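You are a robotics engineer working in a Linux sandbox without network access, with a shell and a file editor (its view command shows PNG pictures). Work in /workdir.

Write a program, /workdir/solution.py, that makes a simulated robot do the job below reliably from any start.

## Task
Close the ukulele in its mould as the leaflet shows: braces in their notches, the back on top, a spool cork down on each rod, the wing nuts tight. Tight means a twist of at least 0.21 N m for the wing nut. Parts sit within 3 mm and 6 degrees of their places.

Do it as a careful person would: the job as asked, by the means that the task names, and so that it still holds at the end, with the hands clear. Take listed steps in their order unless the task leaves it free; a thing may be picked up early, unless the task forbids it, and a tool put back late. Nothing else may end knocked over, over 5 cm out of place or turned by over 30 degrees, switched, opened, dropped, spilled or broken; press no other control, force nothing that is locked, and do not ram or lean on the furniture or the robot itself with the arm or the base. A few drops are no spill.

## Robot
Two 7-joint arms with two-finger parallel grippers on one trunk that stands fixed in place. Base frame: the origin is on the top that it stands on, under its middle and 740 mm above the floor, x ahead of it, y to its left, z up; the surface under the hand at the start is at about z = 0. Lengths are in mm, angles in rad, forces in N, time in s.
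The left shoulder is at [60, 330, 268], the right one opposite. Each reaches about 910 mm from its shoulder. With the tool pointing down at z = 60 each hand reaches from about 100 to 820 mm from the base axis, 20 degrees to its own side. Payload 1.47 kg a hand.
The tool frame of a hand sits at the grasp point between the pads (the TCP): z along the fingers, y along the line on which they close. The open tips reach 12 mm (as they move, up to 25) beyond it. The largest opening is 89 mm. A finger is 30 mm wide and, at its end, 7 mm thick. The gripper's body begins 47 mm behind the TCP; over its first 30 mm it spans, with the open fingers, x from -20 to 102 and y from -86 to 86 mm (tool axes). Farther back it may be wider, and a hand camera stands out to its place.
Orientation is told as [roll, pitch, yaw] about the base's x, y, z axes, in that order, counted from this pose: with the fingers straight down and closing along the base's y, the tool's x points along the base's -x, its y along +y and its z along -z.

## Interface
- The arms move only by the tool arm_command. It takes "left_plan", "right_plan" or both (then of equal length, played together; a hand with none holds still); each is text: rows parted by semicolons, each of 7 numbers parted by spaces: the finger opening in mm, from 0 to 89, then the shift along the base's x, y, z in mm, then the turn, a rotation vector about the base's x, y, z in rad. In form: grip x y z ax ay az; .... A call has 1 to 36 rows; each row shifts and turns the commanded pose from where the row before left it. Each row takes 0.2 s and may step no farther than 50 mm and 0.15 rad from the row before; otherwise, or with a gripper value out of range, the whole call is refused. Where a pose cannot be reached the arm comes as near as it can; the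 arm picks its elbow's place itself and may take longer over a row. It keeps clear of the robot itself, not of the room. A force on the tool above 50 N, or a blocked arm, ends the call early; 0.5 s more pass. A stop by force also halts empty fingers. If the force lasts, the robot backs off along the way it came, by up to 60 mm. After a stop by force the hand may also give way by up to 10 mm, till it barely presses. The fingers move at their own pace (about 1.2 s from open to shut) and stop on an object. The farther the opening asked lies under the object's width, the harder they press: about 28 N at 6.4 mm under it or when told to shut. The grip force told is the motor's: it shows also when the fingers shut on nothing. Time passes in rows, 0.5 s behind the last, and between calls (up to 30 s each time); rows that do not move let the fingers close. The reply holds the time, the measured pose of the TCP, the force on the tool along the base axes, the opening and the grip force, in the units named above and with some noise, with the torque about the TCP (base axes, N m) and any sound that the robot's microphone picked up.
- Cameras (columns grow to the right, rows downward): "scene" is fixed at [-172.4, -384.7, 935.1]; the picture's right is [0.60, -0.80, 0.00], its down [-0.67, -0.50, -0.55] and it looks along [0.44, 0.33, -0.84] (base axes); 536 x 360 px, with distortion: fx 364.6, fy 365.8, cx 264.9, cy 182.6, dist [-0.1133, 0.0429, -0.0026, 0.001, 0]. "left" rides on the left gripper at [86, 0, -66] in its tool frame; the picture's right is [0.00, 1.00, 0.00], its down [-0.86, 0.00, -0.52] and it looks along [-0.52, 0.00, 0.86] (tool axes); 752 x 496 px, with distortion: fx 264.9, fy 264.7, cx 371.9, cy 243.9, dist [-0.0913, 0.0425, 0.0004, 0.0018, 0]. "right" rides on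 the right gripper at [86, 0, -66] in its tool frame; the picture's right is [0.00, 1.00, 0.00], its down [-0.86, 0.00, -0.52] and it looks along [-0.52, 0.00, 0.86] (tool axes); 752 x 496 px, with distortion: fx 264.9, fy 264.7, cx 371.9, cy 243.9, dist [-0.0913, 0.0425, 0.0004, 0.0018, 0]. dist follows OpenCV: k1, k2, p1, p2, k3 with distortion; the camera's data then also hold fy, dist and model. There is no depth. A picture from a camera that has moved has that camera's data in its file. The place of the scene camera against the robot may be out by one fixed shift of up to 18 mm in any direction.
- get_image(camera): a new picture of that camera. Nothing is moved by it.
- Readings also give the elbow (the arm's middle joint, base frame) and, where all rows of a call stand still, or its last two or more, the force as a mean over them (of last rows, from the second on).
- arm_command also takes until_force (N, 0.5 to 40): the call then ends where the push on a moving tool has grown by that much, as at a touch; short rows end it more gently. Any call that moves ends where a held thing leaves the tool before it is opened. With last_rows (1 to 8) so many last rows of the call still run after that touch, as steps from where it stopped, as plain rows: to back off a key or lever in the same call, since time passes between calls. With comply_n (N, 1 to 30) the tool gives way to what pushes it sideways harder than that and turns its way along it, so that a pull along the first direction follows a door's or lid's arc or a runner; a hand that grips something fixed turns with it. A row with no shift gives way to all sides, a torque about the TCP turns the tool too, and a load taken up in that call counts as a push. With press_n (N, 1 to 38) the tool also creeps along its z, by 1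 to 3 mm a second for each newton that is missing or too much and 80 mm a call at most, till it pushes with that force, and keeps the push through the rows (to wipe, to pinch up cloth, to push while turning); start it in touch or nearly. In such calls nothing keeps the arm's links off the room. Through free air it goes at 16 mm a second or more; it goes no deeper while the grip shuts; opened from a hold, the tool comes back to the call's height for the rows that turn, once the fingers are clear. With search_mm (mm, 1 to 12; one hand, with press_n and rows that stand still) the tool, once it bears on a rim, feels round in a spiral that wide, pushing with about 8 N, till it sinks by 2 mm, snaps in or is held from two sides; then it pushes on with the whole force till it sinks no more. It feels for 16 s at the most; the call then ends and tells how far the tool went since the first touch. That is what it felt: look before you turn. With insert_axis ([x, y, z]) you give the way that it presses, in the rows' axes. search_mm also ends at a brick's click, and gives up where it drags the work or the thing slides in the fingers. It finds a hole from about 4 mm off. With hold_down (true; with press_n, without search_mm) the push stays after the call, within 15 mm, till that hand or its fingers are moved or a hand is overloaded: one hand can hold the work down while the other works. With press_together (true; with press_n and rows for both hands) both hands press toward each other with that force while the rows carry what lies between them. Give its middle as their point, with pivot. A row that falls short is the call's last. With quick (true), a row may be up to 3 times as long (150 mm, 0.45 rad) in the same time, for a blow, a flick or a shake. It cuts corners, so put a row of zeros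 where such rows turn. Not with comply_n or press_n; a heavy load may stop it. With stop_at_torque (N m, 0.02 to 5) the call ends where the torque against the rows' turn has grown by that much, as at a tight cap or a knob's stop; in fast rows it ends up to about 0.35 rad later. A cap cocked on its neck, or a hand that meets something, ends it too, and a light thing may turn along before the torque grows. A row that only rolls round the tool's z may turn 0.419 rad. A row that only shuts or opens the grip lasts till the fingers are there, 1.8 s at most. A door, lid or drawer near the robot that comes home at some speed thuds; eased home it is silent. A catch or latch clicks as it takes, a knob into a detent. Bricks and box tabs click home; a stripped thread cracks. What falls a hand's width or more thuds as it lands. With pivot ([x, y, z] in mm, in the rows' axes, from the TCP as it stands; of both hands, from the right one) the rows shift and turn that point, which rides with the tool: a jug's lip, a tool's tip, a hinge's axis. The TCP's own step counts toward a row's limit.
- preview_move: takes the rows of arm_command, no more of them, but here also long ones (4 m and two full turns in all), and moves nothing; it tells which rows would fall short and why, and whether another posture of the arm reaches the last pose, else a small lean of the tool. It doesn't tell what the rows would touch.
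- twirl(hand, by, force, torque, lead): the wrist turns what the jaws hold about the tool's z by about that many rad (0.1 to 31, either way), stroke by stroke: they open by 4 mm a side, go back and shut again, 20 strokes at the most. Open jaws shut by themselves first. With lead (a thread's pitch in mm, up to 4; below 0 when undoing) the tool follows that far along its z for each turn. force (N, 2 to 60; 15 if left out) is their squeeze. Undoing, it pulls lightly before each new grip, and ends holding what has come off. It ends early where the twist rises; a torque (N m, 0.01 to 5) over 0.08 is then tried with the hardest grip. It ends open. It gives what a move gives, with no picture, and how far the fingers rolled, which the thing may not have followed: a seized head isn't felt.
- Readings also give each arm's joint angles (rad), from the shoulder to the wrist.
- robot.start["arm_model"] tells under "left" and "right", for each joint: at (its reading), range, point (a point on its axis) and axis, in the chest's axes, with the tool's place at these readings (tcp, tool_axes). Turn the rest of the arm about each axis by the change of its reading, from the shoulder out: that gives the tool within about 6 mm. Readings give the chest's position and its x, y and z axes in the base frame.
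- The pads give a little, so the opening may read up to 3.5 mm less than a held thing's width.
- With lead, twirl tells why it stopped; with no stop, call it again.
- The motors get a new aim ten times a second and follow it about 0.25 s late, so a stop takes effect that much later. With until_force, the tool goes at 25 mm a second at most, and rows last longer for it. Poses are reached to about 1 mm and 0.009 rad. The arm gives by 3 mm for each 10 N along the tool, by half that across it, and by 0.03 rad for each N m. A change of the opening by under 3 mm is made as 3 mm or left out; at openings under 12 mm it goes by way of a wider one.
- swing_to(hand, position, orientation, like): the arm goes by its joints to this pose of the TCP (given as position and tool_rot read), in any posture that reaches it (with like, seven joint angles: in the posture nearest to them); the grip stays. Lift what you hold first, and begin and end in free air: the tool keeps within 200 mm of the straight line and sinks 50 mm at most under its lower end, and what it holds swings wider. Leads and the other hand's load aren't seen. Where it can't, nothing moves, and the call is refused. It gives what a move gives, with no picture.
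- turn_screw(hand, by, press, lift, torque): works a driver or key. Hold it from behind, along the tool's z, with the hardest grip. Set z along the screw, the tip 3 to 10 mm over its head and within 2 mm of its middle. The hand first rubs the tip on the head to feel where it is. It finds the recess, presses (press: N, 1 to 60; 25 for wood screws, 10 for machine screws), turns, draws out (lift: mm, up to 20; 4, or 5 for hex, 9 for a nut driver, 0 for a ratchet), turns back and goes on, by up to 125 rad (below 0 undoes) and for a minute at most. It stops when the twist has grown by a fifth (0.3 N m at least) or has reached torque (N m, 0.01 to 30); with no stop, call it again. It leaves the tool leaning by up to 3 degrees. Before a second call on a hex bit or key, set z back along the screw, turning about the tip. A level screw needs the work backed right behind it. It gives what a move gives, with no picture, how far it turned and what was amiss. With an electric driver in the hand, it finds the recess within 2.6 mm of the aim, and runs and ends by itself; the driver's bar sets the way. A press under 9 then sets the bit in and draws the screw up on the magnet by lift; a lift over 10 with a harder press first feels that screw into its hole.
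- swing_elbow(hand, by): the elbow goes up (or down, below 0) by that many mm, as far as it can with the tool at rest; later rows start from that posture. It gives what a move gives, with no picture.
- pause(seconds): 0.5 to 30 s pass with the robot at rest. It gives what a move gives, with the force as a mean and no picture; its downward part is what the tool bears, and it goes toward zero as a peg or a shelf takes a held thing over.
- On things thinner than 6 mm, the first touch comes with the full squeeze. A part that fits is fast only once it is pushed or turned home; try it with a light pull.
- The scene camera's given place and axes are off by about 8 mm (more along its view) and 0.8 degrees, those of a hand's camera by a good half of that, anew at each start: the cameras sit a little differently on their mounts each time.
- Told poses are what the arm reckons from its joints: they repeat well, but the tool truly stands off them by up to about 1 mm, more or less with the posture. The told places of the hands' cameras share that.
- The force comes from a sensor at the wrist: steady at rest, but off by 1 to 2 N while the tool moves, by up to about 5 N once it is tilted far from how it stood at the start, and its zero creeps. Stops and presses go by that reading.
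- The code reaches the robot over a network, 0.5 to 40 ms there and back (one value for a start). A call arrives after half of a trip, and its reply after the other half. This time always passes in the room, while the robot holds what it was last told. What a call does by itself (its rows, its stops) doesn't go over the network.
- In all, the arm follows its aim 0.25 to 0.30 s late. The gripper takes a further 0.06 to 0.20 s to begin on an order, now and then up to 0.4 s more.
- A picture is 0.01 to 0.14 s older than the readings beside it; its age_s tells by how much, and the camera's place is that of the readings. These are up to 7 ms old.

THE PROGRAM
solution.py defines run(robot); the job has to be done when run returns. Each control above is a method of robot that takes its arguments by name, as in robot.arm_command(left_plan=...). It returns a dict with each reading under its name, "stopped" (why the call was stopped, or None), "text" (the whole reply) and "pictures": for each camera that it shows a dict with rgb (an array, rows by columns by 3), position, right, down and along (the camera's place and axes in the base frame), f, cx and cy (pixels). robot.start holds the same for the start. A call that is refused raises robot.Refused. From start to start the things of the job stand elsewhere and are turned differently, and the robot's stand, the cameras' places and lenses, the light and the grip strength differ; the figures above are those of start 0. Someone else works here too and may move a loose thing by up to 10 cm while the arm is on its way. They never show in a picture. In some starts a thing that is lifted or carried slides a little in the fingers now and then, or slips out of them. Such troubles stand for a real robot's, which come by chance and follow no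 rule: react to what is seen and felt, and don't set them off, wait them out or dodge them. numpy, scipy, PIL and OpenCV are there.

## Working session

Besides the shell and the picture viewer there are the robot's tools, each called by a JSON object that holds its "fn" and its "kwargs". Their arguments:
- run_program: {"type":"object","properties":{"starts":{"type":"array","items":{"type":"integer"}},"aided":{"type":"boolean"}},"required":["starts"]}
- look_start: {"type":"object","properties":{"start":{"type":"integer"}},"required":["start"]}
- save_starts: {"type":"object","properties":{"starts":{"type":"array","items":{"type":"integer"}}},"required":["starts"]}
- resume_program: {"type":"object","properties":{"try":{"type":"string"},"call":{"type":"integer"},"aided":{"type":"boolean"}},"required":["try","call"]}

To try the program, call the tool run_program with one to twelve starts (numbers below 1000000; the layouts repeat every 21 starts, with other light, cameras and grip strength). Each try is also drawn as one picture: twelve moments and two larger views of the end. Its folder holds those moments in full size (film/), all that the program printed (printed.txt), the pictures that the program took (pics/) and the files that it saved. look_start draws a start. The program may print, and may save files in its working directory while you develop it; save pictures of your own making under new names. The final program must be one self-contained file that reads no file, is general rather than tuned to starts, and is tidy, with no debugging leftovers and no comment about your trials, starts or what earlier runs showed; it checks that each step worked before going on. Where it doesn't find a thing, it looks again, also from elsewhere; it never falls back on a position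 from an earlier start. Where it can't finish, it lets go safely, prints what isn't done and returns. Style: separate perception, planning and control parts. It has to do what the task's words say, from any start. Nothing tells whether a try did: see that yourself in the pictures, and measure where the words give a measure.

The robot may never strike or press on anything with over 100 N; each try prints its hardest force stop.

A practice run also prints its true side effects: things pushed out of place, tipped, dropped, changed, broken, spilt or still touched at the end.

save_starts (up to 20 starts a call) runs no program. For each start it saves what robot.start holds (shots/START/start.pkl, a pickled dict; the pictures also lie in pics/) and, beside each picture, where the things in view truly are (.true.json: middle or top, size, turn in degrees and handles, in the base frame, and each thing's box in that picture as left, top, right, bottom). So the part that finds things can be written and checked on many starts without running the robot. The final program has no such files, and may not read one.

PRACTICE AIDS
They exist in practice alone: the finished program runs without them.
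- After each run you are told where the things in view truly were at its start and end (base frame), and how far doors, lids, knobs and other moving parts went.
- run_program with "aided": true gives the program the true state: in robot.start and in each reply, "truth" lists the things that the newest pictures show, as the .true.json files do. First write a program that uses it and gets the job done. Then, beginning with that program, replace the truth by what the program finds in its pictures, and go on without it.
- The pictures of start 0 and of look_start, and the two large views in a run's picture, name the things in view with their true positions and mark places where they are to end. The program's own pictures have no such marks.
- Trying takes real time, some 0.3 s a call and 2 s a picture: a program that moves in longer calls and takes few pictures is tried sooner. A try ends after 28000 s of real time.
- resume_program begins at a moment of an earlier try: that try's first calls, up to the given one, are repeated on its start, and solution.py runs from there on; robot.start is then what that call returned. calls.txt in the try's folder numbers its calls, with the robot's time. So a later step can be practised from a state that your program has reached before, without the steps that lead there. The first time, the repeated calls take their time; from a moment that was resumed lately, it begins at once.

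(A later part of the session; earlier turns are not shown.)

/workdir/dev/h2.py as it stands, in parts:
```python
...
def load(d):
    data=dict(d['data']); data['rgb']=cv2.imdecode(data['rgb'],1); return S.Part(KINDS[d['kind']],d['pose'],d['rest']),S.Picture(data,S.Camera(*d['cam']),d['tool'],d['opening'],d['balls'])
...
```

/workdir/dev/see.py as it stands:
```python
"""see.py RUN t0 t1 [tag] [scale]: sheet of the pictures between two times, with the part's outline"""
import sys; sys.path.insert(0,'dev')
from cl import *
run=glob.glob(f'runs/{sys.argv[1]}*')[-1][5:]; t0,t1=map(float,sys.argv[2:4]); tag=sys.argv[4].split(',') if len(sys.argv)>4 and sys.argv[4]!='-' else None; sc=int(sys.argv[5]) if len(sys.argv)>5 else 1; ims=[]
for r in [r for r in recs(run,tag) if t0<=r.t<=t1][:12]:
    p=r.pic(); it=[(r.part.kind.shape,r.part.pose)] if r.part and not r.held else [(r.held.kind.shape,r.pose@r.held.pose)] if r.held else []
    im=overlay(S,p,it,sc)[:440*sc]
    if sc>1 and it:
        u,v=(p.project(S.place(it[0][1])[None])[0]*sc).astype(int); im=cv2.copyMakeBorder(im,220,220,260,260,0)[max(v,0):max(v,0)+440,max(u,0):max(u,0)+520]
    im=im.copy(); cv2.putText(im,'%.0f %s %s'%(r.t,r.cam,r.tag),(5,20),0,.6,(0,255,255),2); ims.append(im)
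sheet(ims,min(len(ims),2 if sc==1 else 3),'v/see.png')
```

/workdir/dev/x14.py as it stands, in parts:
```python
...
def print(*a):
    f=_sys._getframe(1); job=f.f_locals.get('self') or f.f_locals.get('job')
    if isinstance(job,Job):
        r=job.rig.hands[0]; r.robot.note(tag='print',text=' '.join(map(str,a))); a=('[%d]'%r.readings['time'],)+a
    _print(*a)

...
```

```bash
cd /workdir; cat src/64_grasps.py src/66_moves.py
```

```text
# ======================================================================================
# Planning: grasps
# ======================================================================================

FALLS_UPRIGHT, FALLS_TIPPED = 28, 108  # tilts at which a part is let go; a nut that is laid level would roll about
NUT_ROLL = 4.4  # how far the wrist has to be able to turn over a nut


@dataclass(eq=False)
class Grasp:
    """The tool's pose in a part's frame, the part's width there, and the opening to come with.

    Its use tells what it is good for besides carrying: to 'seat' the part, to 'stand' it up, or to 'pass' it
    to the other hand; one that is to 'push' the part does not hold it. The tool sinks so much farther, till it touches."""
    tool: np.ndarray
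    width: float
    opening: float
    cost: float
    use: str = 'carry'
    sink: float = 0.0


def pinch(x, y, low, yaw, pitch, width):
    """The tool pose whose finger tips, shut on that width, meet over (x, y) and end at the height low."""
    lean, toward_corner = tool_pose((0, 0, 0), yaw, pitch), np.clip(pitch * 30, -11, 11)
    tip = carry(lean, (-toward_corner, 0, finger_reach(width)))
    return shift(*((x, y, low + (15 - abs(toward_corner)) * abs(math.sin(pitch))) - tip)) @ lean


BY_THE_HUB = Grasp(pinch(0, 0, 2.5, 0, 0, 13), 13, 42, 0)  # opened so far, the fingers pass round a nut's wings


def standing_grasps(rest):
    """The ways to take a nut by its wing tips so that the tool can tip it upright.

    The tool leans toward the wings, whose edges then lie in the low corners of the pads; the camera may be
    on either side. At a rolled nut the tool rolls half as far. Fingers that have to get very low feel for the mat."""
    lying, quarter = NUT.rests[rest], math.pi / 2
    if rest > TIPPED:
        tool = shift(0, -12, 5.4) @ turn(Y, -math.asin(lying[2, 0]) / 2) @ pinch(0, 0, 0, quarter, 0, 32.6)
        return [Grasp(inverse(lying) @ tool, 32.6, 47, 0, 'stand', sink=3.5)]
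    edges, found = carry(lying, 12.3 * Z)[1], []
    pitches = (0, -0.25, -0.5, 0.45, 0.7, 0.95) if rest == LYING else (1.08, 0.95, -0.66)
    for pitch, (rank, opening) in itertools.product(pitches, enumerate((47, 42))):
        y = edges + (3.6 * abs(pitch) if pitch else -8)
        tool = pinch(0, y, 1.3 * (rest == LYING), -quarter if pitch > 0 else quarter, pitch, 32.6)
        found.append(Grasp(inverse(lying) @ tool, 32.6, opening, abs(pitch) + 0.3 * rank, 'stand', 3.5 * (rest == TIPPED)))
    return found


def rolling_grasps(rest):
    """The ways to take a spool by its rim so that the tool can turn it from its top onto its edge, or on onto its cork."""
    lying = SPOOL.rests[rest]
    use, beyond, pitches = ('stand', 5, (-0.2, -0.45, 0.55, 0.8, 1.05)) if rest == ON_EDGE else ('carry', 0.5, (-0.47,))
    return [Grasp(inverse(lying) @ tool_pose(place(lying), -math.copysign(math.pi / 2, pitch), pitch)
                  @ shift(z=beyond - finger_reach(37)), 37, opening, abs(pitch) + 0.3 * rank, use)
            for pitch in pitches for rank, opening in enumerate((55, 47))]


@functools.cache
def grasps_of(kind, rest):
    """The ways to take a part that lies in one of its rests."""
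    found, quarter = [], math.pi / 2
    upright, leaning, steep = (0,), (0.15, 0.3, -0.15, -0.3), (0.55, -0.5, 0.8)
    any_pitch = upright + leaning + steep

    def add(use, x, y, low, yaws, pitches, width, rooms, cost=0.0):
        for yaw, pitch, (rank, room) in itertools.product(yaws, pitches, enumerate(rooms)):
            tool = inverse(kind.rests[rest]) @ pinch(x, y, low, yaw, pitch, width)
            found.append(Grasp(tool, width, round(width + room), cost + 2.5 * abs(pitch) + 0.3 * rank, use))

    if kind in BRACES:
        end = kind.length / 2
        for x, (low, cost) in itertools.product((0, 12, -12, end - 30, 30 - end, end - 12, 12 - end),
                                                ((1.5, 0), (4, 1)) if rest else ((3, 0), (6.5, 0.6))):
            if rest:
                add('pass' if abs(x) > 14 else 'carry', x, 0, low, (0, math.pi), any_pitch, 13, (17, 9), cost + 0.5)
            else:
                add('seat' if abs(x) < 15 else 'carry', x, 0, low, (0, math.pi), upright + leaning, 7, (17, 9), cost + abs(x) / 30)
                add('carry', x, 0, low, (0, math.pi), steep, 7, (17, 9), cost + abs(x) / 30)
    elif kind is BACK:
        add('seat', 0, -8.5, 8, (quarter, -quarter), any_pitch, 22, (22,))
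    elif kind is SPOOL and rest == UPRIGHT:
        add('seat', 0, 0, 4, (0,), upright + leaning + steep[:2], 37, (18, 10))
        add('carry', 0, 0, 4, (0,), steep[2:], 37, (18, 10))
    elif kind is SPOOL:
        found += rolling_grasps(rest)
        add('carry', 0, 0, 13, (0, math.pi), any_pitch * (rest == ON_EDGE), 18, (18, 10))
    elif rest == UPRIGHT:
        add('seat', 0, 0, 10.3, (0, math.pi), upright, 2.6, (19,))
        add('carry', 0, 0, 1.5, (0, math.pi), leaning + steep, 13, (14, 9))
        for side in (1, -1):
            add('carry', 11 * side, 0, 2, (0, math.pi), upright, 13, (14, 9), 0.3)
            add('carry', 22 * side, 0, 3, (0, math.pi), upright, 2.6, (12, 8), 0.8)
            add('carry', 0, 11 * side, 7, (quarter, -quarter), upright, 32.6, (14, 9), 0.8)
        add('carry', 0, 0, 7, (quarter, -quarter), any_pitch, 32.6, (14, 9), 0.5)
    else:
        found += standing_grasps(rest)
        add('carry', 0, 0, 1.3, (0, math.pi), any_pitch, 16.8, (14, 9), 0.3)
        for yaw in np.radians(range(0, 360, 10)):
            points = carry(turn(Z, -yaw) @ kind.rests[rest], kind.points)
            a, b = points[points[:, 1].argmin()], points[points[:, 1].argmax()]
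            width, skew = b[1] - a[1], abs(b[0] - a[0])
            for slack in (0, 1, -1) if skew < 0.65 * width else ():
                x, y, _ = carry(turn(Z, yaw), (a + b) / 2 + slack * (12.5 - skew / 2) * X)
                add('carry', x, y, 1.3, (yaw,), upright + leaning if slack else any_pitch + (-0.7, 1.05), width, (14, 9),
                    0.2 + 2 * skew / width + 0.3 * abs(slack))
    return found


PUSH = Grasp(shift(), 0, 0, 0, 'push')
PUSH_GAP = 5.0  # the shut fingers come down so far behind the part


@functools.cache
def push_stances(top):
    """The costs and poses in which the shut fingers, with their broad or narrow side, can push a part of that height.

    The push goes along x, and the part begins at the origin. The tool may stand off or lean to a side."""
    found, quarter = [], math.pi / 2
    leans = [(1.4, lean) for lean in np.arange(-3, 4) * 0.23] + [(5.5, 0), (9.6, 0)]
    for (yaw, wide, deep), aside, (low, lean) in itertools.product(
            ((quarter, 15, 7), (-quarter, 15, 7), (0, 7, 15), (math.pi, 7, 15)), (0, 0.45, -0.45, 0.67, -0.67, 0.87, -0.87), leans):
        y, z = aside * wide * math.cos(lean), low + wide * abs(math.sin(lean))
        contact = z - y * math.tan(lean)
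        if contact < top - 3:
            found.append((2 + deep / 25 + abs(aside) + contact / 4 + abs(lean),
                          shift(-deep - PUSH_GAP, y, z) @ turn(X, lean) @ pinch(0, 0, 0, yaw, 0, 0)))
    return tuple(map(np.array, zip(*found)))


@functools.cache
def receiving_grasps(kind, given):
    """The ways in which the other hand can take a brace by its sides, that is held by its edges."""
    given_x = place(given.tool)[0]
    x = given_x - math.copysign(46, given_x) if abs(given_x) < 46 else 0
    return [Grasp(turn(X, flip) @ shift(z=-6.5) @ pinch(x, 0, 3, yaw, 0, 7), 7, 30, 0)
            for flip in (0, math.pi) for yaw in (0, math.pi)]


def landing(kind, rest, grasp):
    """The pose over a spot in which a held part is let go, and the rest into which it falls from there."""
    if grasp.use == 'stand':
        foot = 6.5 if kind is NUT else 19
        return shift(0, -foot) @ turn(X, math.radians(FALLS_UPRIGHT)) @ shift(0, foot) @ kind.rests[UPRIGHT], UPRIGHT
    if kind is NUT and rest != UPRIGHT:
        return nut_on_its_side(FALLS_TIPPED), TIPPED
    rest = ON_EDGE if kind is SPOOL and rest == CORK_UP else rest
    return kind.rests[rest], rest


def part_balls(part):
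    """Balls that cover a part."""
    points = part.kind.points
    if part.kind in BRACES:
        points = np.linspace(-X, X, 15) * part.kind.length / 2
    elif len(points) > 30:
        points = points[::len(points) // 24]
    return np.c_[carry(part.pose, points), np.full(len(points), BLADE if part.kind in BRACES else 2)]


def laden_balls(kind, grasp, opening):
    return np.vstack([tool_balls(opening), part_balls(Part(kind, inverse(grasp.tool)))])


# ======================================================================================
# Planning: moves of parts
# ======================================================================================

@dataclass(eq=False)
class Reach:
    """A pose of an arm's tool, the shift from there to where it comes in, and its posture at that point."""
    arm: Arm
    pose: np.ndarray
    approach: np.ndarray
    joints: np.ndarray
    cost: float


@dataclass(eq=False)
class Delivery:
    """Where a held part goes: into a seat, down on the bench as the part `laid`, or to the other hand's move."""
    reach: Reach
    cost: float
    seat: Seat = None
    laid: Part = None
    passed: 'Move' = None


@dataclass(eq=False)
class Move:
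    """Taking a part and delivering it."""
    part: Part
    grasp: Grasp
    reach: Reach
    delivery: Delivery
    cost: float


def cheapest(options, work_out, patience, most=200):
    """Works out options, each with its least cost, from the cheapest on, till some have worked."""
    found = []
    for least, option in sorted(options, key=lambda option: option[0])[:most]:
        if not np.isfinite(least) or len(found) >= patience or any(least > result.cost for result in found):
            break
        result = work_out(least, option)
        if result is not None:
            found.append(result)
    return min(found, key=lambda result: result.cost, default=None)


def remembered(method):
    """Makes a planner work each answer out only once."""
    def recall(self, *arguments):
        if (method, arguments) not in self.memory:
            self.memory[method, arguments] = method(self, *arguments)
        return self.memory[method, arguments]
    return recall


class Planner:
    """Chooses the hand, the grasp and the postures that bring a part toward one of the open seats."""

    RELAY_COST = 3.0

    def __init__(self, movers, scene, seats, shunned):
        self.movers, self.seats, self.shunned = movers, seats, shunned
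        self.mould, self.floor, self.space = scene.mould, scene.floor, scene.space
        self.on_mat, self.space_without = scene.on_mat, scene.space_without
        self.fixed = np.unique(np.vstack([mover.others for mover in movers]), axis=0)
        self.guards = np.array([(*mover.arm.points[0, :2] + (x, 0), *size) for mover in movers for x, *size in FOOT_GUARD])
        self.depots = self.open_spots()
        self.memory = {}

    def crampedness(self, spots):
        """A cost for little room round each spot on the mat, and over it."""
        room, high_room = self.space.clearance(spots + Z), self.space.clearance(spots + 60 * Z)
        from_robot = np.min([norm(spots[:, :2] - foot[:2]) - radius for foot, radius in
                             [(CAMERA_POST[0], 130)] + [(mover.arm.points[0], 260) for mover in self.movers]], 0)
        return np.maximum(55 - room, 0) / 25 + np.maximum(120 - high_room, 0) / 60 + np.maximum(-from_robot, 0) / 40

    def open_spots(self):
        """Frames on the mat, well apart, with much room round them, and a cost for each."""
        spots = around(place(self.mould), 450, 10).at(0).reshape(-1, 3)
        spots = spots[self.on_mat(spots) & (spots[:, 0] > 60)]
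        spots = spots[norm(carry(inverse(self.mould), spots)[:, None, :2] - RODS).min(1) > 105]
        room, costs = self.space.clearance(spots + Z), self.crampedness(spots) + norm(spots - place(self.mould)) / 1000
        kept = []
        for i in np.argsort(np.where(room > 32, costs, np.inf))[:1500]:
            if room[i] > 32 and len(kept) < 24 and all(norm(spots[i] - spots[j]) > 40 for j in kept):
                kept.append(i)
        return [(costs[i], pose(spots[i]) @ turn(Z, yaw)) for i in kept for yaw in np.radians(range(0, 360, 30))]

    def guard_gap(self, poses):
        """The gap between the tool, at each pose, and the guards round the arms' feet."""
        points = carry_each(poses, SWEPT_TOOL[:, :3])[..., None, :]
        radius, low, high = self.guards[:, 2:].T
        out = norm(points[..., :2] - self.guards[:, :2]) - radius
        over = np.maximum(points[..., 2] - high, low - points[..., 2])
        return (np.hypot(out.clip(0), over.clip(0)) + np.maximum(out, over).clip(max=0) - SWEPT_TOOL[:, 3:]).min((1, 2))

    def robot_gap(self, poses, balls):
        """The gap between balls that ride on the tool, at each pose, and the fixed parts of the robot."""
        return ball_gaps(carry_each(poses, balls[:, :3]), balls[:, 3], self.fixed[:, :3], self.fixed[:, 3])

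    def tightness(self, poses, opening, space=None, turning=False):
        """A cost for little room round the tool at each pose; infinite where there is none."""
        balls, gap = tool_balls(opening), self.movers[0].tool_gap
        body, blades = balls[balls[:, 3] > BLADE], balls[balls[:, 3] <= BLADE]
        tips = 5 if turning else ((space or self.space).clearance(carry_each(poses, blades[:, :3])) - blades[:, 3]).min(-1)
        return (np.interp(np.minimum(gap(poses, body), self.robot_gap(poses, body) - 6), (-2, 6, 25), (5, 1.5, 0), left=np.inf)
                + np.interp(tips, (0.3, 1.5, 4), (2, 0.7, 0), left=np.inf)
                + np.interp(self.guard_gap(poses), (-4, 7, 16), (7, 1.5, 0), left=np.inf))

    def distrust(self, mover, poses):
        """A cost for each pose that is like one at which this arm has failed before."""
        cost = np.zeros(len(poses))
        for tried in self.shunned:
            near = norm(poses[:, :3, 3] - place(tried.pose)) < 30
            squared_angle = 3 - (poses[:, :3, :3] * tried.pose[:3, :3]).sum((1, 2))
            cost += (tried.arm is mover.arm) * near * (0.3 + 2.5 * np.exp(-squared_angle / 0.1))
        return cost

    def way_in(self, T, kind, grasp):
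        """The direction from which the tool best comes to a part and in which it lifts it, and what that costs.

        It comes from above, or beside an arm's foot aslant, along the pads."""
        held, ways = part_balls(Part(kind, inverse(grasp.tool))), []
        for slant in (0, 0.4, -0.4, 0.8, -0.8):
            way = spin(T[:3, 1], slant) @ Z
            poses = np.array([shift(*far * way) @ T for far in (0, 12, 25, 40, 60, 80, 105, 130)])
            costs = self.tightness(poses, grasp.opening)
            grazing = (np.interp(self.guard_gap(poses[3:]).min(), (8, 20), (2, 0))
                       + np.interp(self.robot_gap(poses[2:], held).min(), (-7, 3), (3, 0)))
            ways.append((costs.max() - costs[0] + grazing + abs(slant), way))
            if ways[0][0] < 0.4:
                break
        return min(ways, key=lambda way: way[0])

    def reach(self, mover, T, balls, cost, roll=0.0, way=Z):
        """The best way for an arm to come to a pose along a straight line, or None."""
        hovers = np.array([90, 130, 180, 240, 300] if way[2] > 0.99 else [90, 130])
        gaps = np.minimum(mover.tool_gap(np.array([shift(*far * way) @ T for far in hovers]), balls), 26)
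        for hover in sorted({hovers[gaps.argmax()], hovers[0]}, reverse=True):
            path = [shift(*far * way) @ T for far in np.linspace(hover, 0, 2 + hover // 60)]
            postures, costs = mover.postures(path, balls[:len(OPEN_TOOL)], roll)
            if len(costs):
                costs = costs + 0.05 * mover.travel(mover.joints, postures) + (26 - gaps[hovers == hover][0]) / 10
                return Reach(mover.arm, T, hover * way, postures[costs.argmin()], cost + costs.min())
        return None

    @remembered
    def into_seat(self, mover, kind, grasp):
        """The best seat for a part in that grasp. Over a nut's seat the tool needs room to turn."""
        rolls = np.linspace(0, NUT_ROLL, 9) if kind is NUT else np.zeros(1)
        options = []
        for seat in self.seats:
            for yaw in seat.yaws if seat.kind is kind else ():
                T = self.mould @ seat.pose @ turn(Z, yaw) @ grasp.tool
                poses = np.array([shift(z=-12 * (kind is NUT)) @ T @ turn(Z, roll) for roll in rolls])
                cost = self.tightness(poses, (BY_THE_HUB if kind is NUT else grasp).opening, turning=kind is NUT).max()
                far = max(norm(place(T) - mover.arm.points[0]) - 450, 0)
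                options.append((cost + far / 300 + self.distrust(mover, T[None])[0], (seat, T)))

        def work_out(cost, option):
            reach = self.reach(mover, option[1], laden_balls(kind, grasp, grasp.width), cost, rolls[-1])
            return reach and Delivery(reach, reach.cost, seat=option[0])

        return cheapest(options, work_out, 8)

    @remembered
    def from_depot(self, kind, rest, index, relays):
        return self.move(Part(kind, self.depots[index][1] @ kind.rests[rest], rest), relays, patience=2)

    @remembered
    def onto_bench(self, mover, kind, rest, grasp, relays, side):
        """The best open spot to put a part down on, from which it can go on with so many more relays.

        It is better not carried over the mould, but left on the side (of y) that it comes from."""
        touching, rest = landing(kind, rest, grasp)
        outline = part_balls(Part(kind, kind.rests[rest]))[:, :3] * (1, 1, 0)
        costs, frames = (np.array(column) for column in zip(*self.depots))
        room = self.space.clearance(carry_each(frames, outline)).min(1)
        poses = frames @ touching @ grasp.tool
        wrist = norm((poses[:, :3, 3] - 200 * poses[:, :3, 2] - mover.arm.points[0])[:, :2])
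        costs = (costs + np.where(room > 15, np.maximum(35 - room, 0) / 20, np.inf) + abs(wrist - 380) / 250
                 + self.tightness(poses, grasp.opening) + self.distrust(mover, poses)
                 + 0.6 * (side * (frames[:, 1, 3] - place(self.mould)[1]) < 0))

        def work_out(cost, index):
            reach = self.reach(mover, poses[index], laden_balls(kind, grasp, grasp.width), cost)
            onward = reach and self.from_depot(kind, rest, index, relays)
            return onward and Delivery(reach, reach.cost / 2 + onward.cost + self.RELAY_COST, laid=onward.part)

        return cheapest(zip(costs, range(len(costs))), work_out, 3, 60)

    @remembered
    def to_other_hand(self, mover, kind, grasp):
        """Where both hands can meet, each leaning away from the other, to pass a brace on."""
        other = self.movers[mover is self.movers[0]]
        balls, options = laden_balls(kind, grasp, grasp.width), []
        for spot, yaw, taken in itertools.product(corners((220, 300, 380), range(-160, 161, 80), (140, 210, 290)),
                                                  (0, math.pi), receiving_grasps(kind, grasp)):
            for roll in np.radians((45, 135, 225, 315)):
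                T = pose(spot) @ turn(Z, yaw) @ turn(X, roll)
                ways = [(T @ g.tool)[:3, 2] * (1, np.sign(m.arm.points[0, 1]), 1) for g, m in ((grasp, mover), (taken, other))]
                if np.max(ways, 0)[1:].max() < 0:
                    cost = spot[2] / 200 + abs(spot[1]) / 200 + np.maximum(60 - self.space.clearance(spot * (1, 1, 0)), 0) / 60
                    options.append((cost, (T, taken)))

        def work_out(cost, option):
            T, taken = option
            if min(mover.tool_gap(T @ grasp.tool, balls), mover.tool_gap(T @ taken.tool, OPEN_TOOL)) < 30:
                return None
            postures, costs = mover.postures([T @ grasp.tool], balls, margin=25)
            if not len(costs):
                return None
            offer = Reach(mover.arm, T @ grasp.tool, np.zeros(3), postures[0], cost + costs[0])
            beside = Mover(other.arm, other.joints, self.space, mover.arm.all_balls(offer.joints, tool_balls(grasp.width)))
            postures, costs = beside.postures([T @ taken.tool @ shift(z=-z) for z in (80, 40, 0)],
                                              tool_balls(taken.opening), margin=4)
            onward = len(costs) and self.onto_bench(other, kind, UPRIGHT, taken, 0, 0)
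            if not onward:
                return None
            reach = Reach(other.arm, T @ taken.tool, -80 * (T @ taken.tool)[:3, 2], postures[0], costs[0])
            passed = Move(Part(kind, T), taken, reach, onward, reach.cost + onward.cost)
            return Delivery(offer, offer.cost + passed.cost, passed=passed)

        return cheapest(options, work_out, 3)

    def deliver(self, mover, part, grasp, relays):
        """The best delivery for a part in a grasp; with relays it is put down so many times on its way."""
        if not relays:
            return self.into_seat(mover, part.kind, grasp)
        if relays == 1 and grasp.use == 'pass':
            return self.to_other_hand(mover, part.kind, grasp)
        side = np.sign(place(part.pose)[1] - place(self.mould)[1])
        return self.onto_bench(mover, part.kind, part.rest, grasp, relays - 1, side)

    def move(self, part, relays, patience=5):
        """The best move for a part, with so many relays, or None."""
        uses = ({'seat'} if not relays else {'stand', 'pass'} if relays == 1 and part.rest else {'seat', 'carry', 'pass'})
        grasps = [grasp for grasp in grasps_of(part.kind, part.rest) if grasp.use in uses]
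        yaws = np.radians(range(0, 360, 15)) if part.kind is SPOOL and part.rest != ON_EDGE else [0]
        options = []
        for opening in {grasp.opening for grasp in grasps}:
            group = [(grasp, yaw) for grasp in grasps if grasp.opening == opening for yaw in yaws]
            poses = np.array([part.pose @ turn(Z, yaw) @ grasp.tool for grasp, yaw in group])
            costs = self.tightness(poses, opening)
            options += [(grasp.cost + cost, (mover, grasp, T)) for mover in self.movers
                        for (grasp, _), T, cost in zip(group, poses, costs + self.distrust(mover, poses))
                        if norm(place(T) - 200 * T[:3, 2] - mover.arm.points[0]) < 760]

        def work_out(cost, option):
            mover, grasp, T = option
            detour, way = self.way_in(T, part.kind, grasp)
            balls = laden_balls(part.kind, grasp, grasp.opening)
            reach = self.reach(mover, T, balls, cost + detour, way=way) if np.isfinite(detour) else None
            delivery = reach and self.deliver(mover, part, grasp, relays)
            return delivery and Move(part, grasp, reach, delivery, reach.cost + delivery.cost)

        return cheapest(options, work_out, 2 if relays else patience)

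    def ways_out(self, part):
        """Shifts that may get a part out of a narrow place, best first, each with the direction in which the fingers face.

        A brace goes along itself or along the board's edge, or a little to a side; other parts toward open room."""
        if part.kind not in BRACES:
            offsets = np.vstack([circle(far) for far in (40, 80, 130, 200)])
            costs = self.crampedness(place(part.spot) * (1, 1, 0) + offsets) + norm(offsets) / 150
            return [(offset, math.atan2(offset[1], offset[0])) for offset in offsets[costs.argsort()]]
        along = heading(part.spot)
        to_edge = np.clip(wrap(heading(self.mould) - along, math.pi / 2), -0.12, 0.12)
        ways = [(far, along + back, slant) for far in (200, 130, 60) for back in (0, math.pi) for slant in (0, to_edge)]
        ways += [(30, along + side * math.pi / 2, 0) for side in (1, -1)]
        return [(carry(turn(Z, facing + slant), far * X), facing) for far, facing, slant in ways]

    def can_slide(self, part, offset, space):
        """Whether a part stays over the mat as it slides, and comes no closer to anything than is safe or than it is."""
        outline = part_balls(part)[:, :3] * (1, 1, 0) + (place(self.floor.level_spot(part.spot))[2] + 2) * Z
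        swept = np.array([outline + share * offset for share in np.linspace(0, 1, 30)])
        room, swept = space.clearance(swept), swept.reshape(-1, 3)
        return ((room >= np.minimum(room[0], 2.5)).all() and self.on_mat(swept[::7]).all()
                and ball_gaps(swept, np.zeros(len(swept)), self.fixed[:, :3], self.fixed[:, 3]) > 10)

    @remembered
    def pushes(self, part):
        """The best few ways out for which the fingers have room: the part as it will lie, and the tool's paths with their costs."""
        space, spot, found = self.space_without(part), self.floor.level_spot(part.spot), []
        for offset, facing in self.ways_out(part):
            if len(found) < (12 if part.kind in BRACES else 4) and self.can_slide(part, offset, space):
                frame = pose(place(spot)) @ turn(Z, facing)
                points = carry(inverse(frame) @ spot @ part.kind.rests[part.rest], part.kind.points)
                costs, stances = push_stances(round(points[:, 2].max()))
                stances = frame @ shift(points[:, 0].min()) @ stances
                track = np.array([shift(*step) for step in (90 * Z, *np.linspace(0 * Z, offset, 15), offset + 90 * Z)])
                at_ends = costs + np.maximum(*(self.tightness(step @ stances, 0, space) for step in track[[1, -2]]))
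                paths = [(costs[i] + self.tightness(track @ stances[i], 0, space).max() + norm(offset) / 150, track @ stances[i])
                         for i in at_ends.argsort()[:24] if np.isfinite(at_ends[i])]
                if any(np.isfinite(cost) for cost, _ in paths):
                    there = self.floor.level_spot(shift(*offset) @ spot) @ part.kind.rests[part.rest]
                    found.append((Part(part.kind, there, part.rest), paths))
        return found

    def push(self, part, relays):
        """The best way to push a part out of a narrow place, to where it can go on with so many more relays."""
        options = []
        for there, paths in self.pushes(part):
            onward = self.move(there, relays, patience=2)
            options += [(cost + onward.cost + self.distrust(mover, path[1:2])[0], (mover, path, there))
                        for cost, path in paths if onward for mover in self.movers]

        def work_out(cost, option):
            mover, path, there = option
            postures, costs = mover.postures(path[[0, 1, 8, -2, -1]], tool_balls(0))
            if not len(costs):
                return None
            start, end = (Reach(mover.arm, T, 90 * Z, postures[0], costs[0]) for T in path[[1, -2]])
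            return Move(part, PUSH, start, Delivery(end, cost, laid=there), cost + costs[0] + self.RELAY_COST / 2)

        return cheapest(options, work_out, 4)

    def best_move(self, parts, least_relays=0):
        """The cheapest move for any of the parts, or None.

        More relays are tried only if that is dear; pushing anything but a brace is the last resort."""
        best = None
        for relays, part in itertools.product(range(least_relays, 4), parts):
            if best is None or best.cost > 2.5 + (self.RELAY_COST + 2) * relays:
                may_push = relays > 0 if part.kind in BRACES else relays == 3
                moves = [best, relays < 3 and self.move(part, relays), may_push and self.push(part, relays - 1)]
                best = min(filter(None, moves), key=lambda move: move.cost, default=None)
        return best
```

```bash
cd /workdir; export OMP_NUM_THREADS=1 OPENBLAS_NUM_THREADS=1; python3 dev/see.py 036_start190 110 240 come_down,view 1; python3 - <<'EOF'
import pickle,numpy as np
L=pickle.load(open('runs/036_start190/log.pkl','rb'))
np.set_printoptions(precision=1,suppress=True,linewidth=200)
last=None
for n,kw,r,t in L:
    if n=='note': 
        if kw['tag'] in('move',): print('   move',kw['what'],kw['reach'][:3,3],kw['to'][:3,3])
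        continue
    if n=='start' or not 110<r.get('time',0)<215: continue
    tr=r.get('truth'); tr=tr['things'] if isinstance(tr,dict) else tr
    b=[ (x['centre'],x.get('turn'),x.get('tilt')) for x in tr or [] if x['name']=='long brace']
    print(round(r['time']),n,np.array(r.get('right_position',[0])),np.array(r.get('right_contact_force',[0])),r.get('stopped') and r['stopped'][:50],b if b!=last else '')
    last=b
EOF
```

```text
110 swing_to [393.6  40.3 220.6] [ 0.3 -0.2  0. ] None [([240.0, 24.0, 9.0], None, 13)]
113 swing_to [327.1 -25.8 214.3] [ 0.3  0.1 -0.2] None 
117 swing_to [260.9  40.4 207.8] [ 0.5 -0.1 -0.3] None 
   move long brace0 [240  23] r c14.7 push [226.  -62.9  33.8] [227.4 137.1  33.8]
148 arm_command [260.9  40.3 207.6] [ 0.4 -0.2 -0.2] None 
149 swing_to [226.2 -63.3 123.9] [ 0.3 -0.4 -0.1] None 
150 arm_command [226.6 -63.   76.4] [ 0.3 -0.3  0.2] None 
152 arm_command [226.8 -62.1  34.3] [ 0.2 -0.5  0. ] None 
160 arm_command [226.8  36.   34.2] [ 0.2 -0.4 -0.2] None [([239.0, 62.0, 4.0], None, 90)]
167 arm_command [226.5 135.3  34.8] [ 0.2 -0.6 -0.2] None 
168 arm_command [226.9 133.1  34.4] [ 0.   0.  -0.1] None 
169 arm_command [226.7 132.8 124.1] [ 0.1 -0.6 -0.5] None 
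171 arm_command [226.8 133.  124.4] [ 0.4 -0.6 -0.2] None 
   move long brace0 [241 217] r c1.7 seat [241.5 229.3  29.7] [370.6 -19.9  86.7]
172 arm_command [226.8 132.9 124.4] [ 0.2 -0.5 -0.3] None 
175 swing_to [241.5 229.4 119.4] [ 0.3 -0.5  0. ] None 
176 arm_command [242.  229.4  72.3] [ 0.2 -0.5  0.1] None 
178 arm_command [241.8 229.2 102.3] [ 0.3 -0.5 -0.3] None 
180 swing_to [ 439.8 -330.3  398.4] [ 0.4 -0.2 -0.1] None 
182 swing_to [ 439.8 -330.4  398.6] [ 0.4 -0.3 -0.2] None 
185 swing_to [ 439.8 -330.5  398.6] [ 0.4 -0.3 -0.2] None 
189 swing_to [ 439.8 -330.4  398.6] [ 0.5 -0.2  0. ] None 
191 swing_to [ 439.8 -330.5  398.5] [ 0.4 -0.2  0. ] None 
192 swing_to [ 439.8 -330.5  398.5] [ 0.5 -0.4 -0.1] None 
193 swing_to [ 439.8 -330.5  398.6] [ 0.4 -0.2 -0.1] None 
194 swing_to [ 439.8 -330.4  398.5] [ 0.5 -0.4 -0.1] None 
195 swing_to [ 439.8 -330.4  398.6] [ 0.4 -0.2 -0.1] None 
196 swing_to [ 439.8 -330.4  398.5] [ 0.4 -0.2 -0.3] None 
198 swing_to [ 389.6 -140.2  398.1] [ 0.4 -0.6  0.2] None 
200 swing_to [ 389.6 -140.2  398.2] [ 0.3 -0.4  0. ] None 
200 swing_to [ 389.6 -140.3  398.1] [ 0.4 -0.5  0.2] None 
202 swing_to [ 389.6 -140.4  398.1] [ 0.3 -0.6  0. ] None 
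203 swing_to [ 389.6 -140.3  398.1] [ 0.3 -0.6  0.1] None 
204 swing_to [ 389.6 -140.4  398.1] [ 0.5 -0.5  0. ] None 
205 swing_to [ 389.6 -140.3  398.1] [ 0.3 -0.4  0. ] None 
207 swing_to [ 389.6 -140.4  398.1] [ 0.2 -0.4  0.1] None 
209 swing_to [ 440.5 -331.1  397.7] [ 0.4 -0.2 -0.1] None 
215 swing_to [ 440.5 -331.2  397.7] [ 0.4 -0.2  0.1] None 
```

View /workdir/v/see.png

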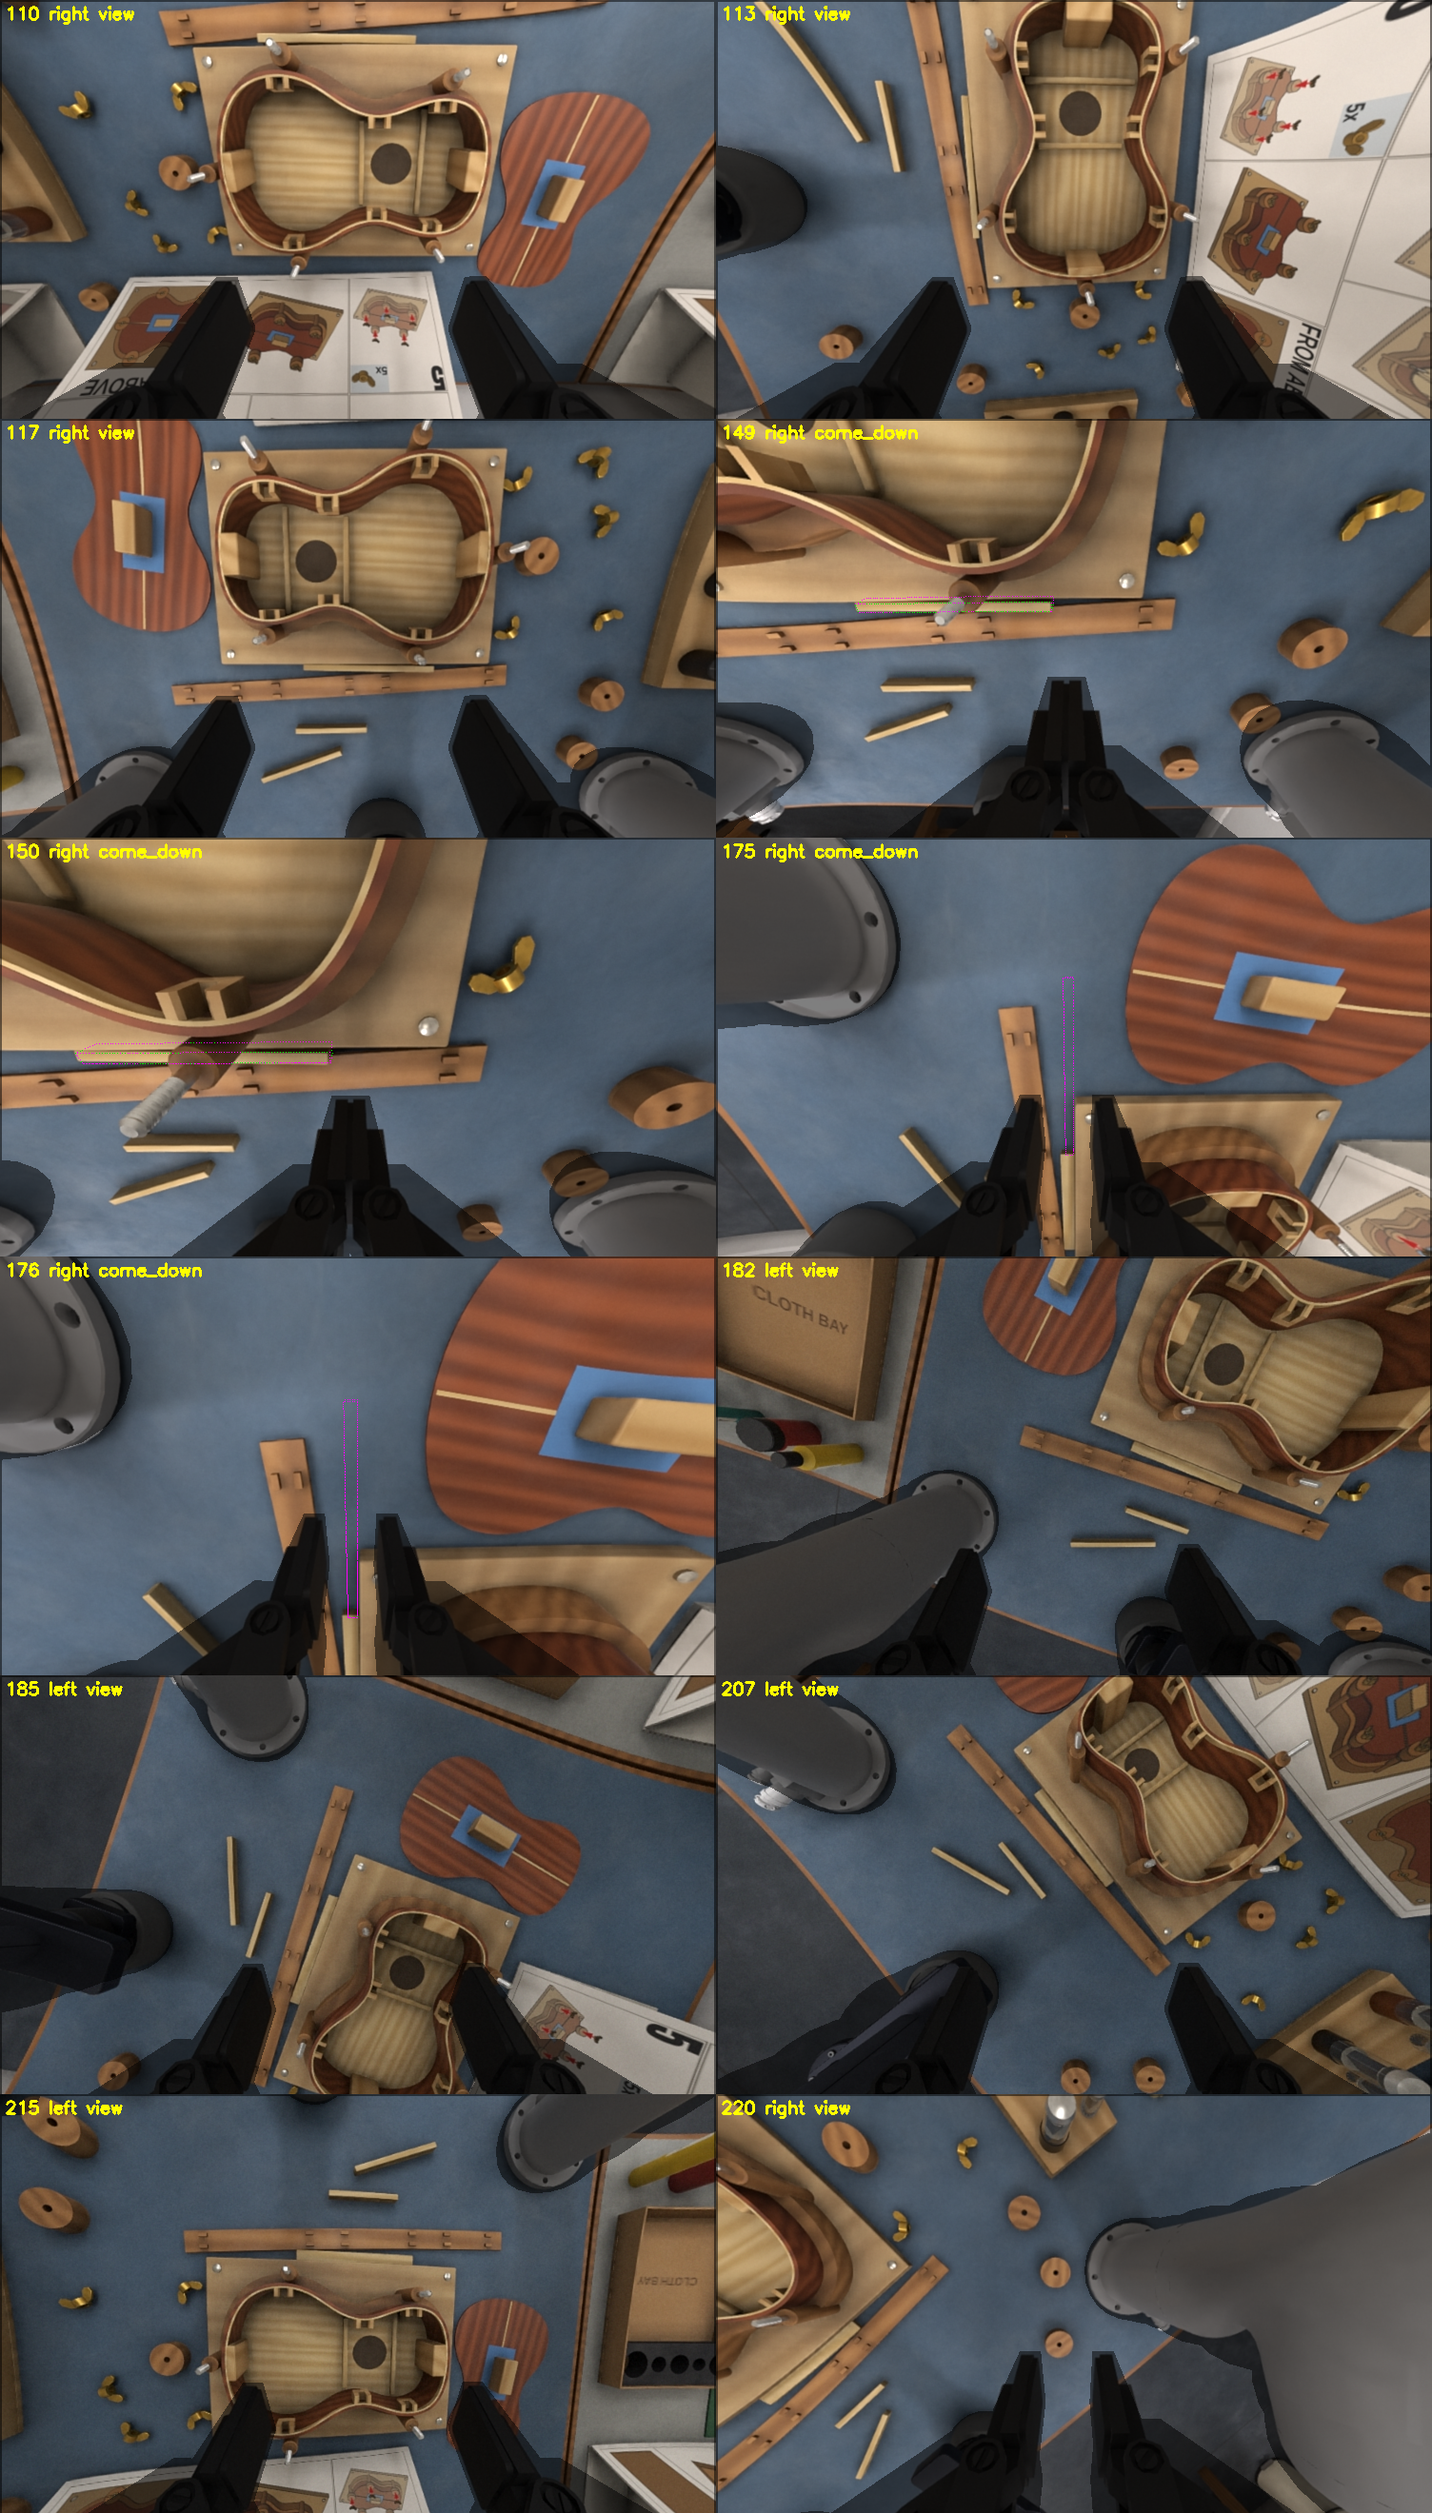

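```bash
cd /workdir; export OMP_NUM_THREADS=1 OPENBLAS_NUM_THREADS=1; for r in runs/02[89]_* runs/03[0146]_*; do python3 dev/lg.py $(basename $r) 2>/dev/null | grep " push" | sed "s|^|$(basename $r) L$(( ${r##*start} % 21 )) |"; done; cat src/70_hand.py; sed -n 55,111p src/55_bench.py
```

```text
034_start165 L18 268 snap5 long brace0 [236  61] r c10.4 push
034_start169 L1 221 snap3 long brace0 [240  24] r c14.7 push
034_start186 L18 245 snap4 long brace0 [236  61] r c10.3 push
034_start190 L1 213 snap3 long brace0 [240  24] r c14.7 push
034_start190 L1 230 snap4 long brace0 [240  24] r c14.7 push
034_start190 L1 249 snap5 long brace0 [240  52] l c15.7 push
034_start190 L1 272 snap6 long brace0 [239  51] l c15.6 push
036_start169 L1 112 snap0 long brace0 [240  24] r c14.7 push
036_start186 L18 115 snap0 long brace0 [237  60] r c10.2 push
036_start190 L1 117 snap0 long brace0 [240  23] r c14.7 push
# ======================================================================================
# Control: one hand
# ======================================================================================

class Trouble(Exception):
    """A step went otherwise than planned."""


class Refusal(Trouble):
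    """The robot would not do what it was told, and nothing moved."""


class Hand:
    """One arm with its gripper and its camera.

    A held part has its pose in the tool frame. Up is the way out of the place where the tool is at work."""

    def __init__(self, robot, name, readings):
        self.robot, self.name, self.readings = robot, name, readings
        chest = pose(readings['chest position'], np.array(readings['chest axes']).T)
        self.arm = Arm(readings['arm_model'][name], chest, mirrored=name == 'left')
        self.camera = Camera()
        self.told_aim = self.told_pose
        self.grip = FULLY_OPEN
        self.held = self.grasp = None
        self.up = Z

    def reading(self, name):
        return np.array(self.readings[f'{self.name}_{name}'])

    @property
    def told_pose(self):
        roll, pitch, yaw = self.reading('tool_rot')
        return tool_pose(self.reading('position'), yaw, pitch, roll)

    @property
    def pose(self):
        return self.camera.frame @ self.told_pose

    @property
    def aim(self):
        """The pose that the arm was last told to take; the next rows count from there."""
        return self.camera.frame @ self.told_aim

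    @property
    def joints(self):
        return self.reading('joint angles')

    @property
    def opening(self):
        return float(self.reading('opening'))

    @property
    def touched(self):
        return bool(self.readings['stopped'])

    @property
    def tool_balls(self):
        return np.vstack([tool_balls(self.opening)] + ([part_balls(self.held)] if self.held else []))

    @property
    def balls(self):
        return self.arm.all_balls(self.joints, self.tool_balls)

    def call(self, control, **arguments):
        """Runs one of the robot's controls; gives why it was stopped, or None."""
        try:
            self.readings.update(getattr(self.robot, control)(**arguments))
        except self.robot.Refused as refusal:
            raise Refusal(f'{control} was refused: {refusal}') from refusal
        return self.readings['stopped']

    def check_hold(self):
        if self.held and self.opening < 1.5:
            raise Trouble(f'the {self.held.kind.name} has slipped out')

    def plan_of(self, rows):
        return {self.name + '_plan': '; '.join(' '.join(f'{value:.5f}' for value in (self.grip, *row)) for row in rows)}

    def is_kept_from(self, target):
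        """Whether the robot would stop a glide to this pose, to keep the arm off its own body."""
        return "robot's body" in self.robot.preview_move(**self.plan_of([np.r_[difference(self.aim, target)]]))['text']

    def play(self, rows, **options):
        """Plays rows, each a shift and a rotation vector; gives why that was stopped, or None."""
        stopped = self.call('arm_command', **self.plan_of(rows), **options)
        path, reached = [self.told_aim], self.told_pose
        for step in map(twist, np.repeat(rows, 20, 0) / 20):
            path.append(pose(place(path[-1]) + place(step), step[:3, :3] @ path[-1][:3, :3]))
        if stopped and 'until_force' in options:
            self.told_aim = min(path, key=lambda T: norm(place(T) - place(reached)))
        else:
            self.told_aim = reached if stopped or 'press_n' in options else path[-1]
        if not is_like(self.told_aim, reached, 8, 0.1):
            self.told_aim = reached
        self.check_hold()
        return stopped

        if opening != self.grip:
            self.grip = opening
            self.play(np.zeros((1, 6)))

    def glide(self, *targets, step=30.0, turn_step=0.12, **options):
        """Moves along straight lines, so many mm and rad a row; gives why it was stopped, or None."""
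        rows = []
        for start, target in zip((self.aim,) + targets, targets):
            offset, rotation = difference(start, target)
            count = min(36 // len(targets), 1 + int(max(norm(offset) / step, norm(rotation) / turn_step)))
            rows += [np.r_[offset, rotation] / count] * count
        return self.play(rows, **options)

    def move_to(self, target, step=30.0):
        """Glides to a pose that has to be reached."""
        stopped = self.glide(target, step=step)
        if stopped or not is_like(self.pose, target, 4, 0.05):
            raise Trouble(f'the {self.name} hand fell short: {stopped}')

    def withdraw(self, offset):
        """Shifts the tool into freer air, as far as the arm can."""
        if self.glide(shift(*offset) @ self.aim):
            raise Trouble(f'the {self.name} hand was stopped: {self.readings["stopped"]}')

    def over(self, target, height):
        return shift(*height * self.up) @ target

    def feel_down(self, target, above, below, step, force):
        """Lowers the tool from above a pose to below it, until it touches; gives how far above it came to rest."""
        self.glide(self.over(target, above), self.over(target, -below), step=step, until_force=force)
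        return (place(self.pose) - place(target)) @ self.up

    def mean(self, name, count=1):
        """A reading at rest, as the mean of several."""
        values = []
        for _ in range(count):
            self.play(np.zeros((1, 6)))
            values.append(self.reading(name))
        return np.mean(values, 0)

    def swing(self, joints):
        T = self.arm.forward(joints)
        angles = Rotation.from_matrix((T @ POINTING_DOWN)[:3, :3]).as_euler('xyz')
        stopped = self.call('swing_to', hand=self.name, position=place(T).tolist(), orientation=angles.tolist(),
                            like=joints.tolist())
        self.told_aim = T if is_like(T, self.told_pose, 3, 0.03) and not stopped else self.told_pose
        self.up = Z
        self.check_hold()
        if stopped:
            raise Trouble(f'the {self.name} arm was stopped: {stopped}')

    def picture(self, other_balls):
        data = self.robot.get_image(camera=self.name)['pictures'][self.name]
        own_balls = self.balls[:len(ARM_BALLS)][self.arm.ball_links < 5]
        return Picture(data, self.camera, self.told_pose, self.opening, np.vstack([CAMERA_POST, own_balls, other_balls]))


        return convex_outline(np.vstack([self.grid.at(0)[large], circle(10)]))

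    def take_out(self, part, pictures):
        """Clears a part's own lump from the map; from now on its model stands for it."""
        for polygon, _ in footprints(part):
            mask = self.mask(polygon, 5)
            self.carved[mask] = 0
            for picture in pictures if part.kind is BACK else ():
                flat = mask & (picture.likeness(BACK.colour, self.grid.at(0))[0] > 0.5)
                self.clear_sight(place(picture.pose), flat.astype(np.uint8))

    def lean_leaflet_back(self, heights, mould):
        """The leaflet behind the mould leans away from its foot, farther than sight lines to the mat can prove."""
        behind = self.mask(convex_outline(carry(mould, LEAFLET_GROUND)))
        rise = LEAFLET_SLOPE * self.grid.xy[..., 0]
        foot = np.where(behind, cv2.dilate(heights, np.ones((1, 7), np.uint8)) - rise, np.inf)
        heights[behind] = np.minimum(heights, np.minimum.accumulate(foot, 0) + rise)[behind]

    def heights(self, mould, parts):
        """The map with the walls, the mould and the given parts in it.

        The bench stands against walls ahead and on the right; it is open behind and adjoins another on the left."""
        mat = self.mat_outline()
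        heights = self.carved.copy()
        if mould is not None:
            heights[self.mask(convex_outline(carry(mould, BOARD)), 5)] = 0
        heights = cv2.morphologyEx(heights, cv2.MORPH_OPEN, np.ones((3, 3), np.uint8))
        if mould is not None:
            self.lean_leaflet_back(heights, mould)
        heights[self.grid.xy[..., 0] < mat[:, 0].min() + 10] = 0
        room = convex_outline(np.vstack([mat, mat - 500 * X, mat + 420 * Y, self.robot_room]))
        heights[~self.mask(room)] = WALL
        stamps = [stamp for part in parts for stamp in footprints(part)]
        if mould is not None:
            heights[self.mask(convex_outline(carry(mould, BOARD * (0.99, 0.993, 1))))] = BOARD_TOP
            heights[self.mask(carry(mould, body_line(3, 0)))] = RIM
            heights[self.mask(carry(mould, body_line(-11, 0)))] = BODY_FLOOR
            stamps += [(carry(mould, solid), top) for solid, top in MOULD_FITTINGS]
        for polygon, top in stamps:
            mask = self.mask(polygon)
            heights[mask] = np.maximum(heights[mask], top)
        return heights


def convex_outline(points):
    return points[cv2.convexHull(points[:, :2].astype(np.float32), returnPoints=False)[:, 0]]


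def footprints(part):
    """Outlines from above, each with its height, that cover a part."""
    shape = part.kind.shape
    outlines = [convex_outline(carry(part.pose, solid)) for solid in shape.solids + shape.covers]
    outlines += [carry(part.pose, line) for line, _ in shape.lines if not shape.solids]
    tops = [carry(part.pose, points)[:, 2].max() for points in shape.solids + shape.covers + [l for l, _ in shape.lines]]
    return list(zip(outlines, tops))
```

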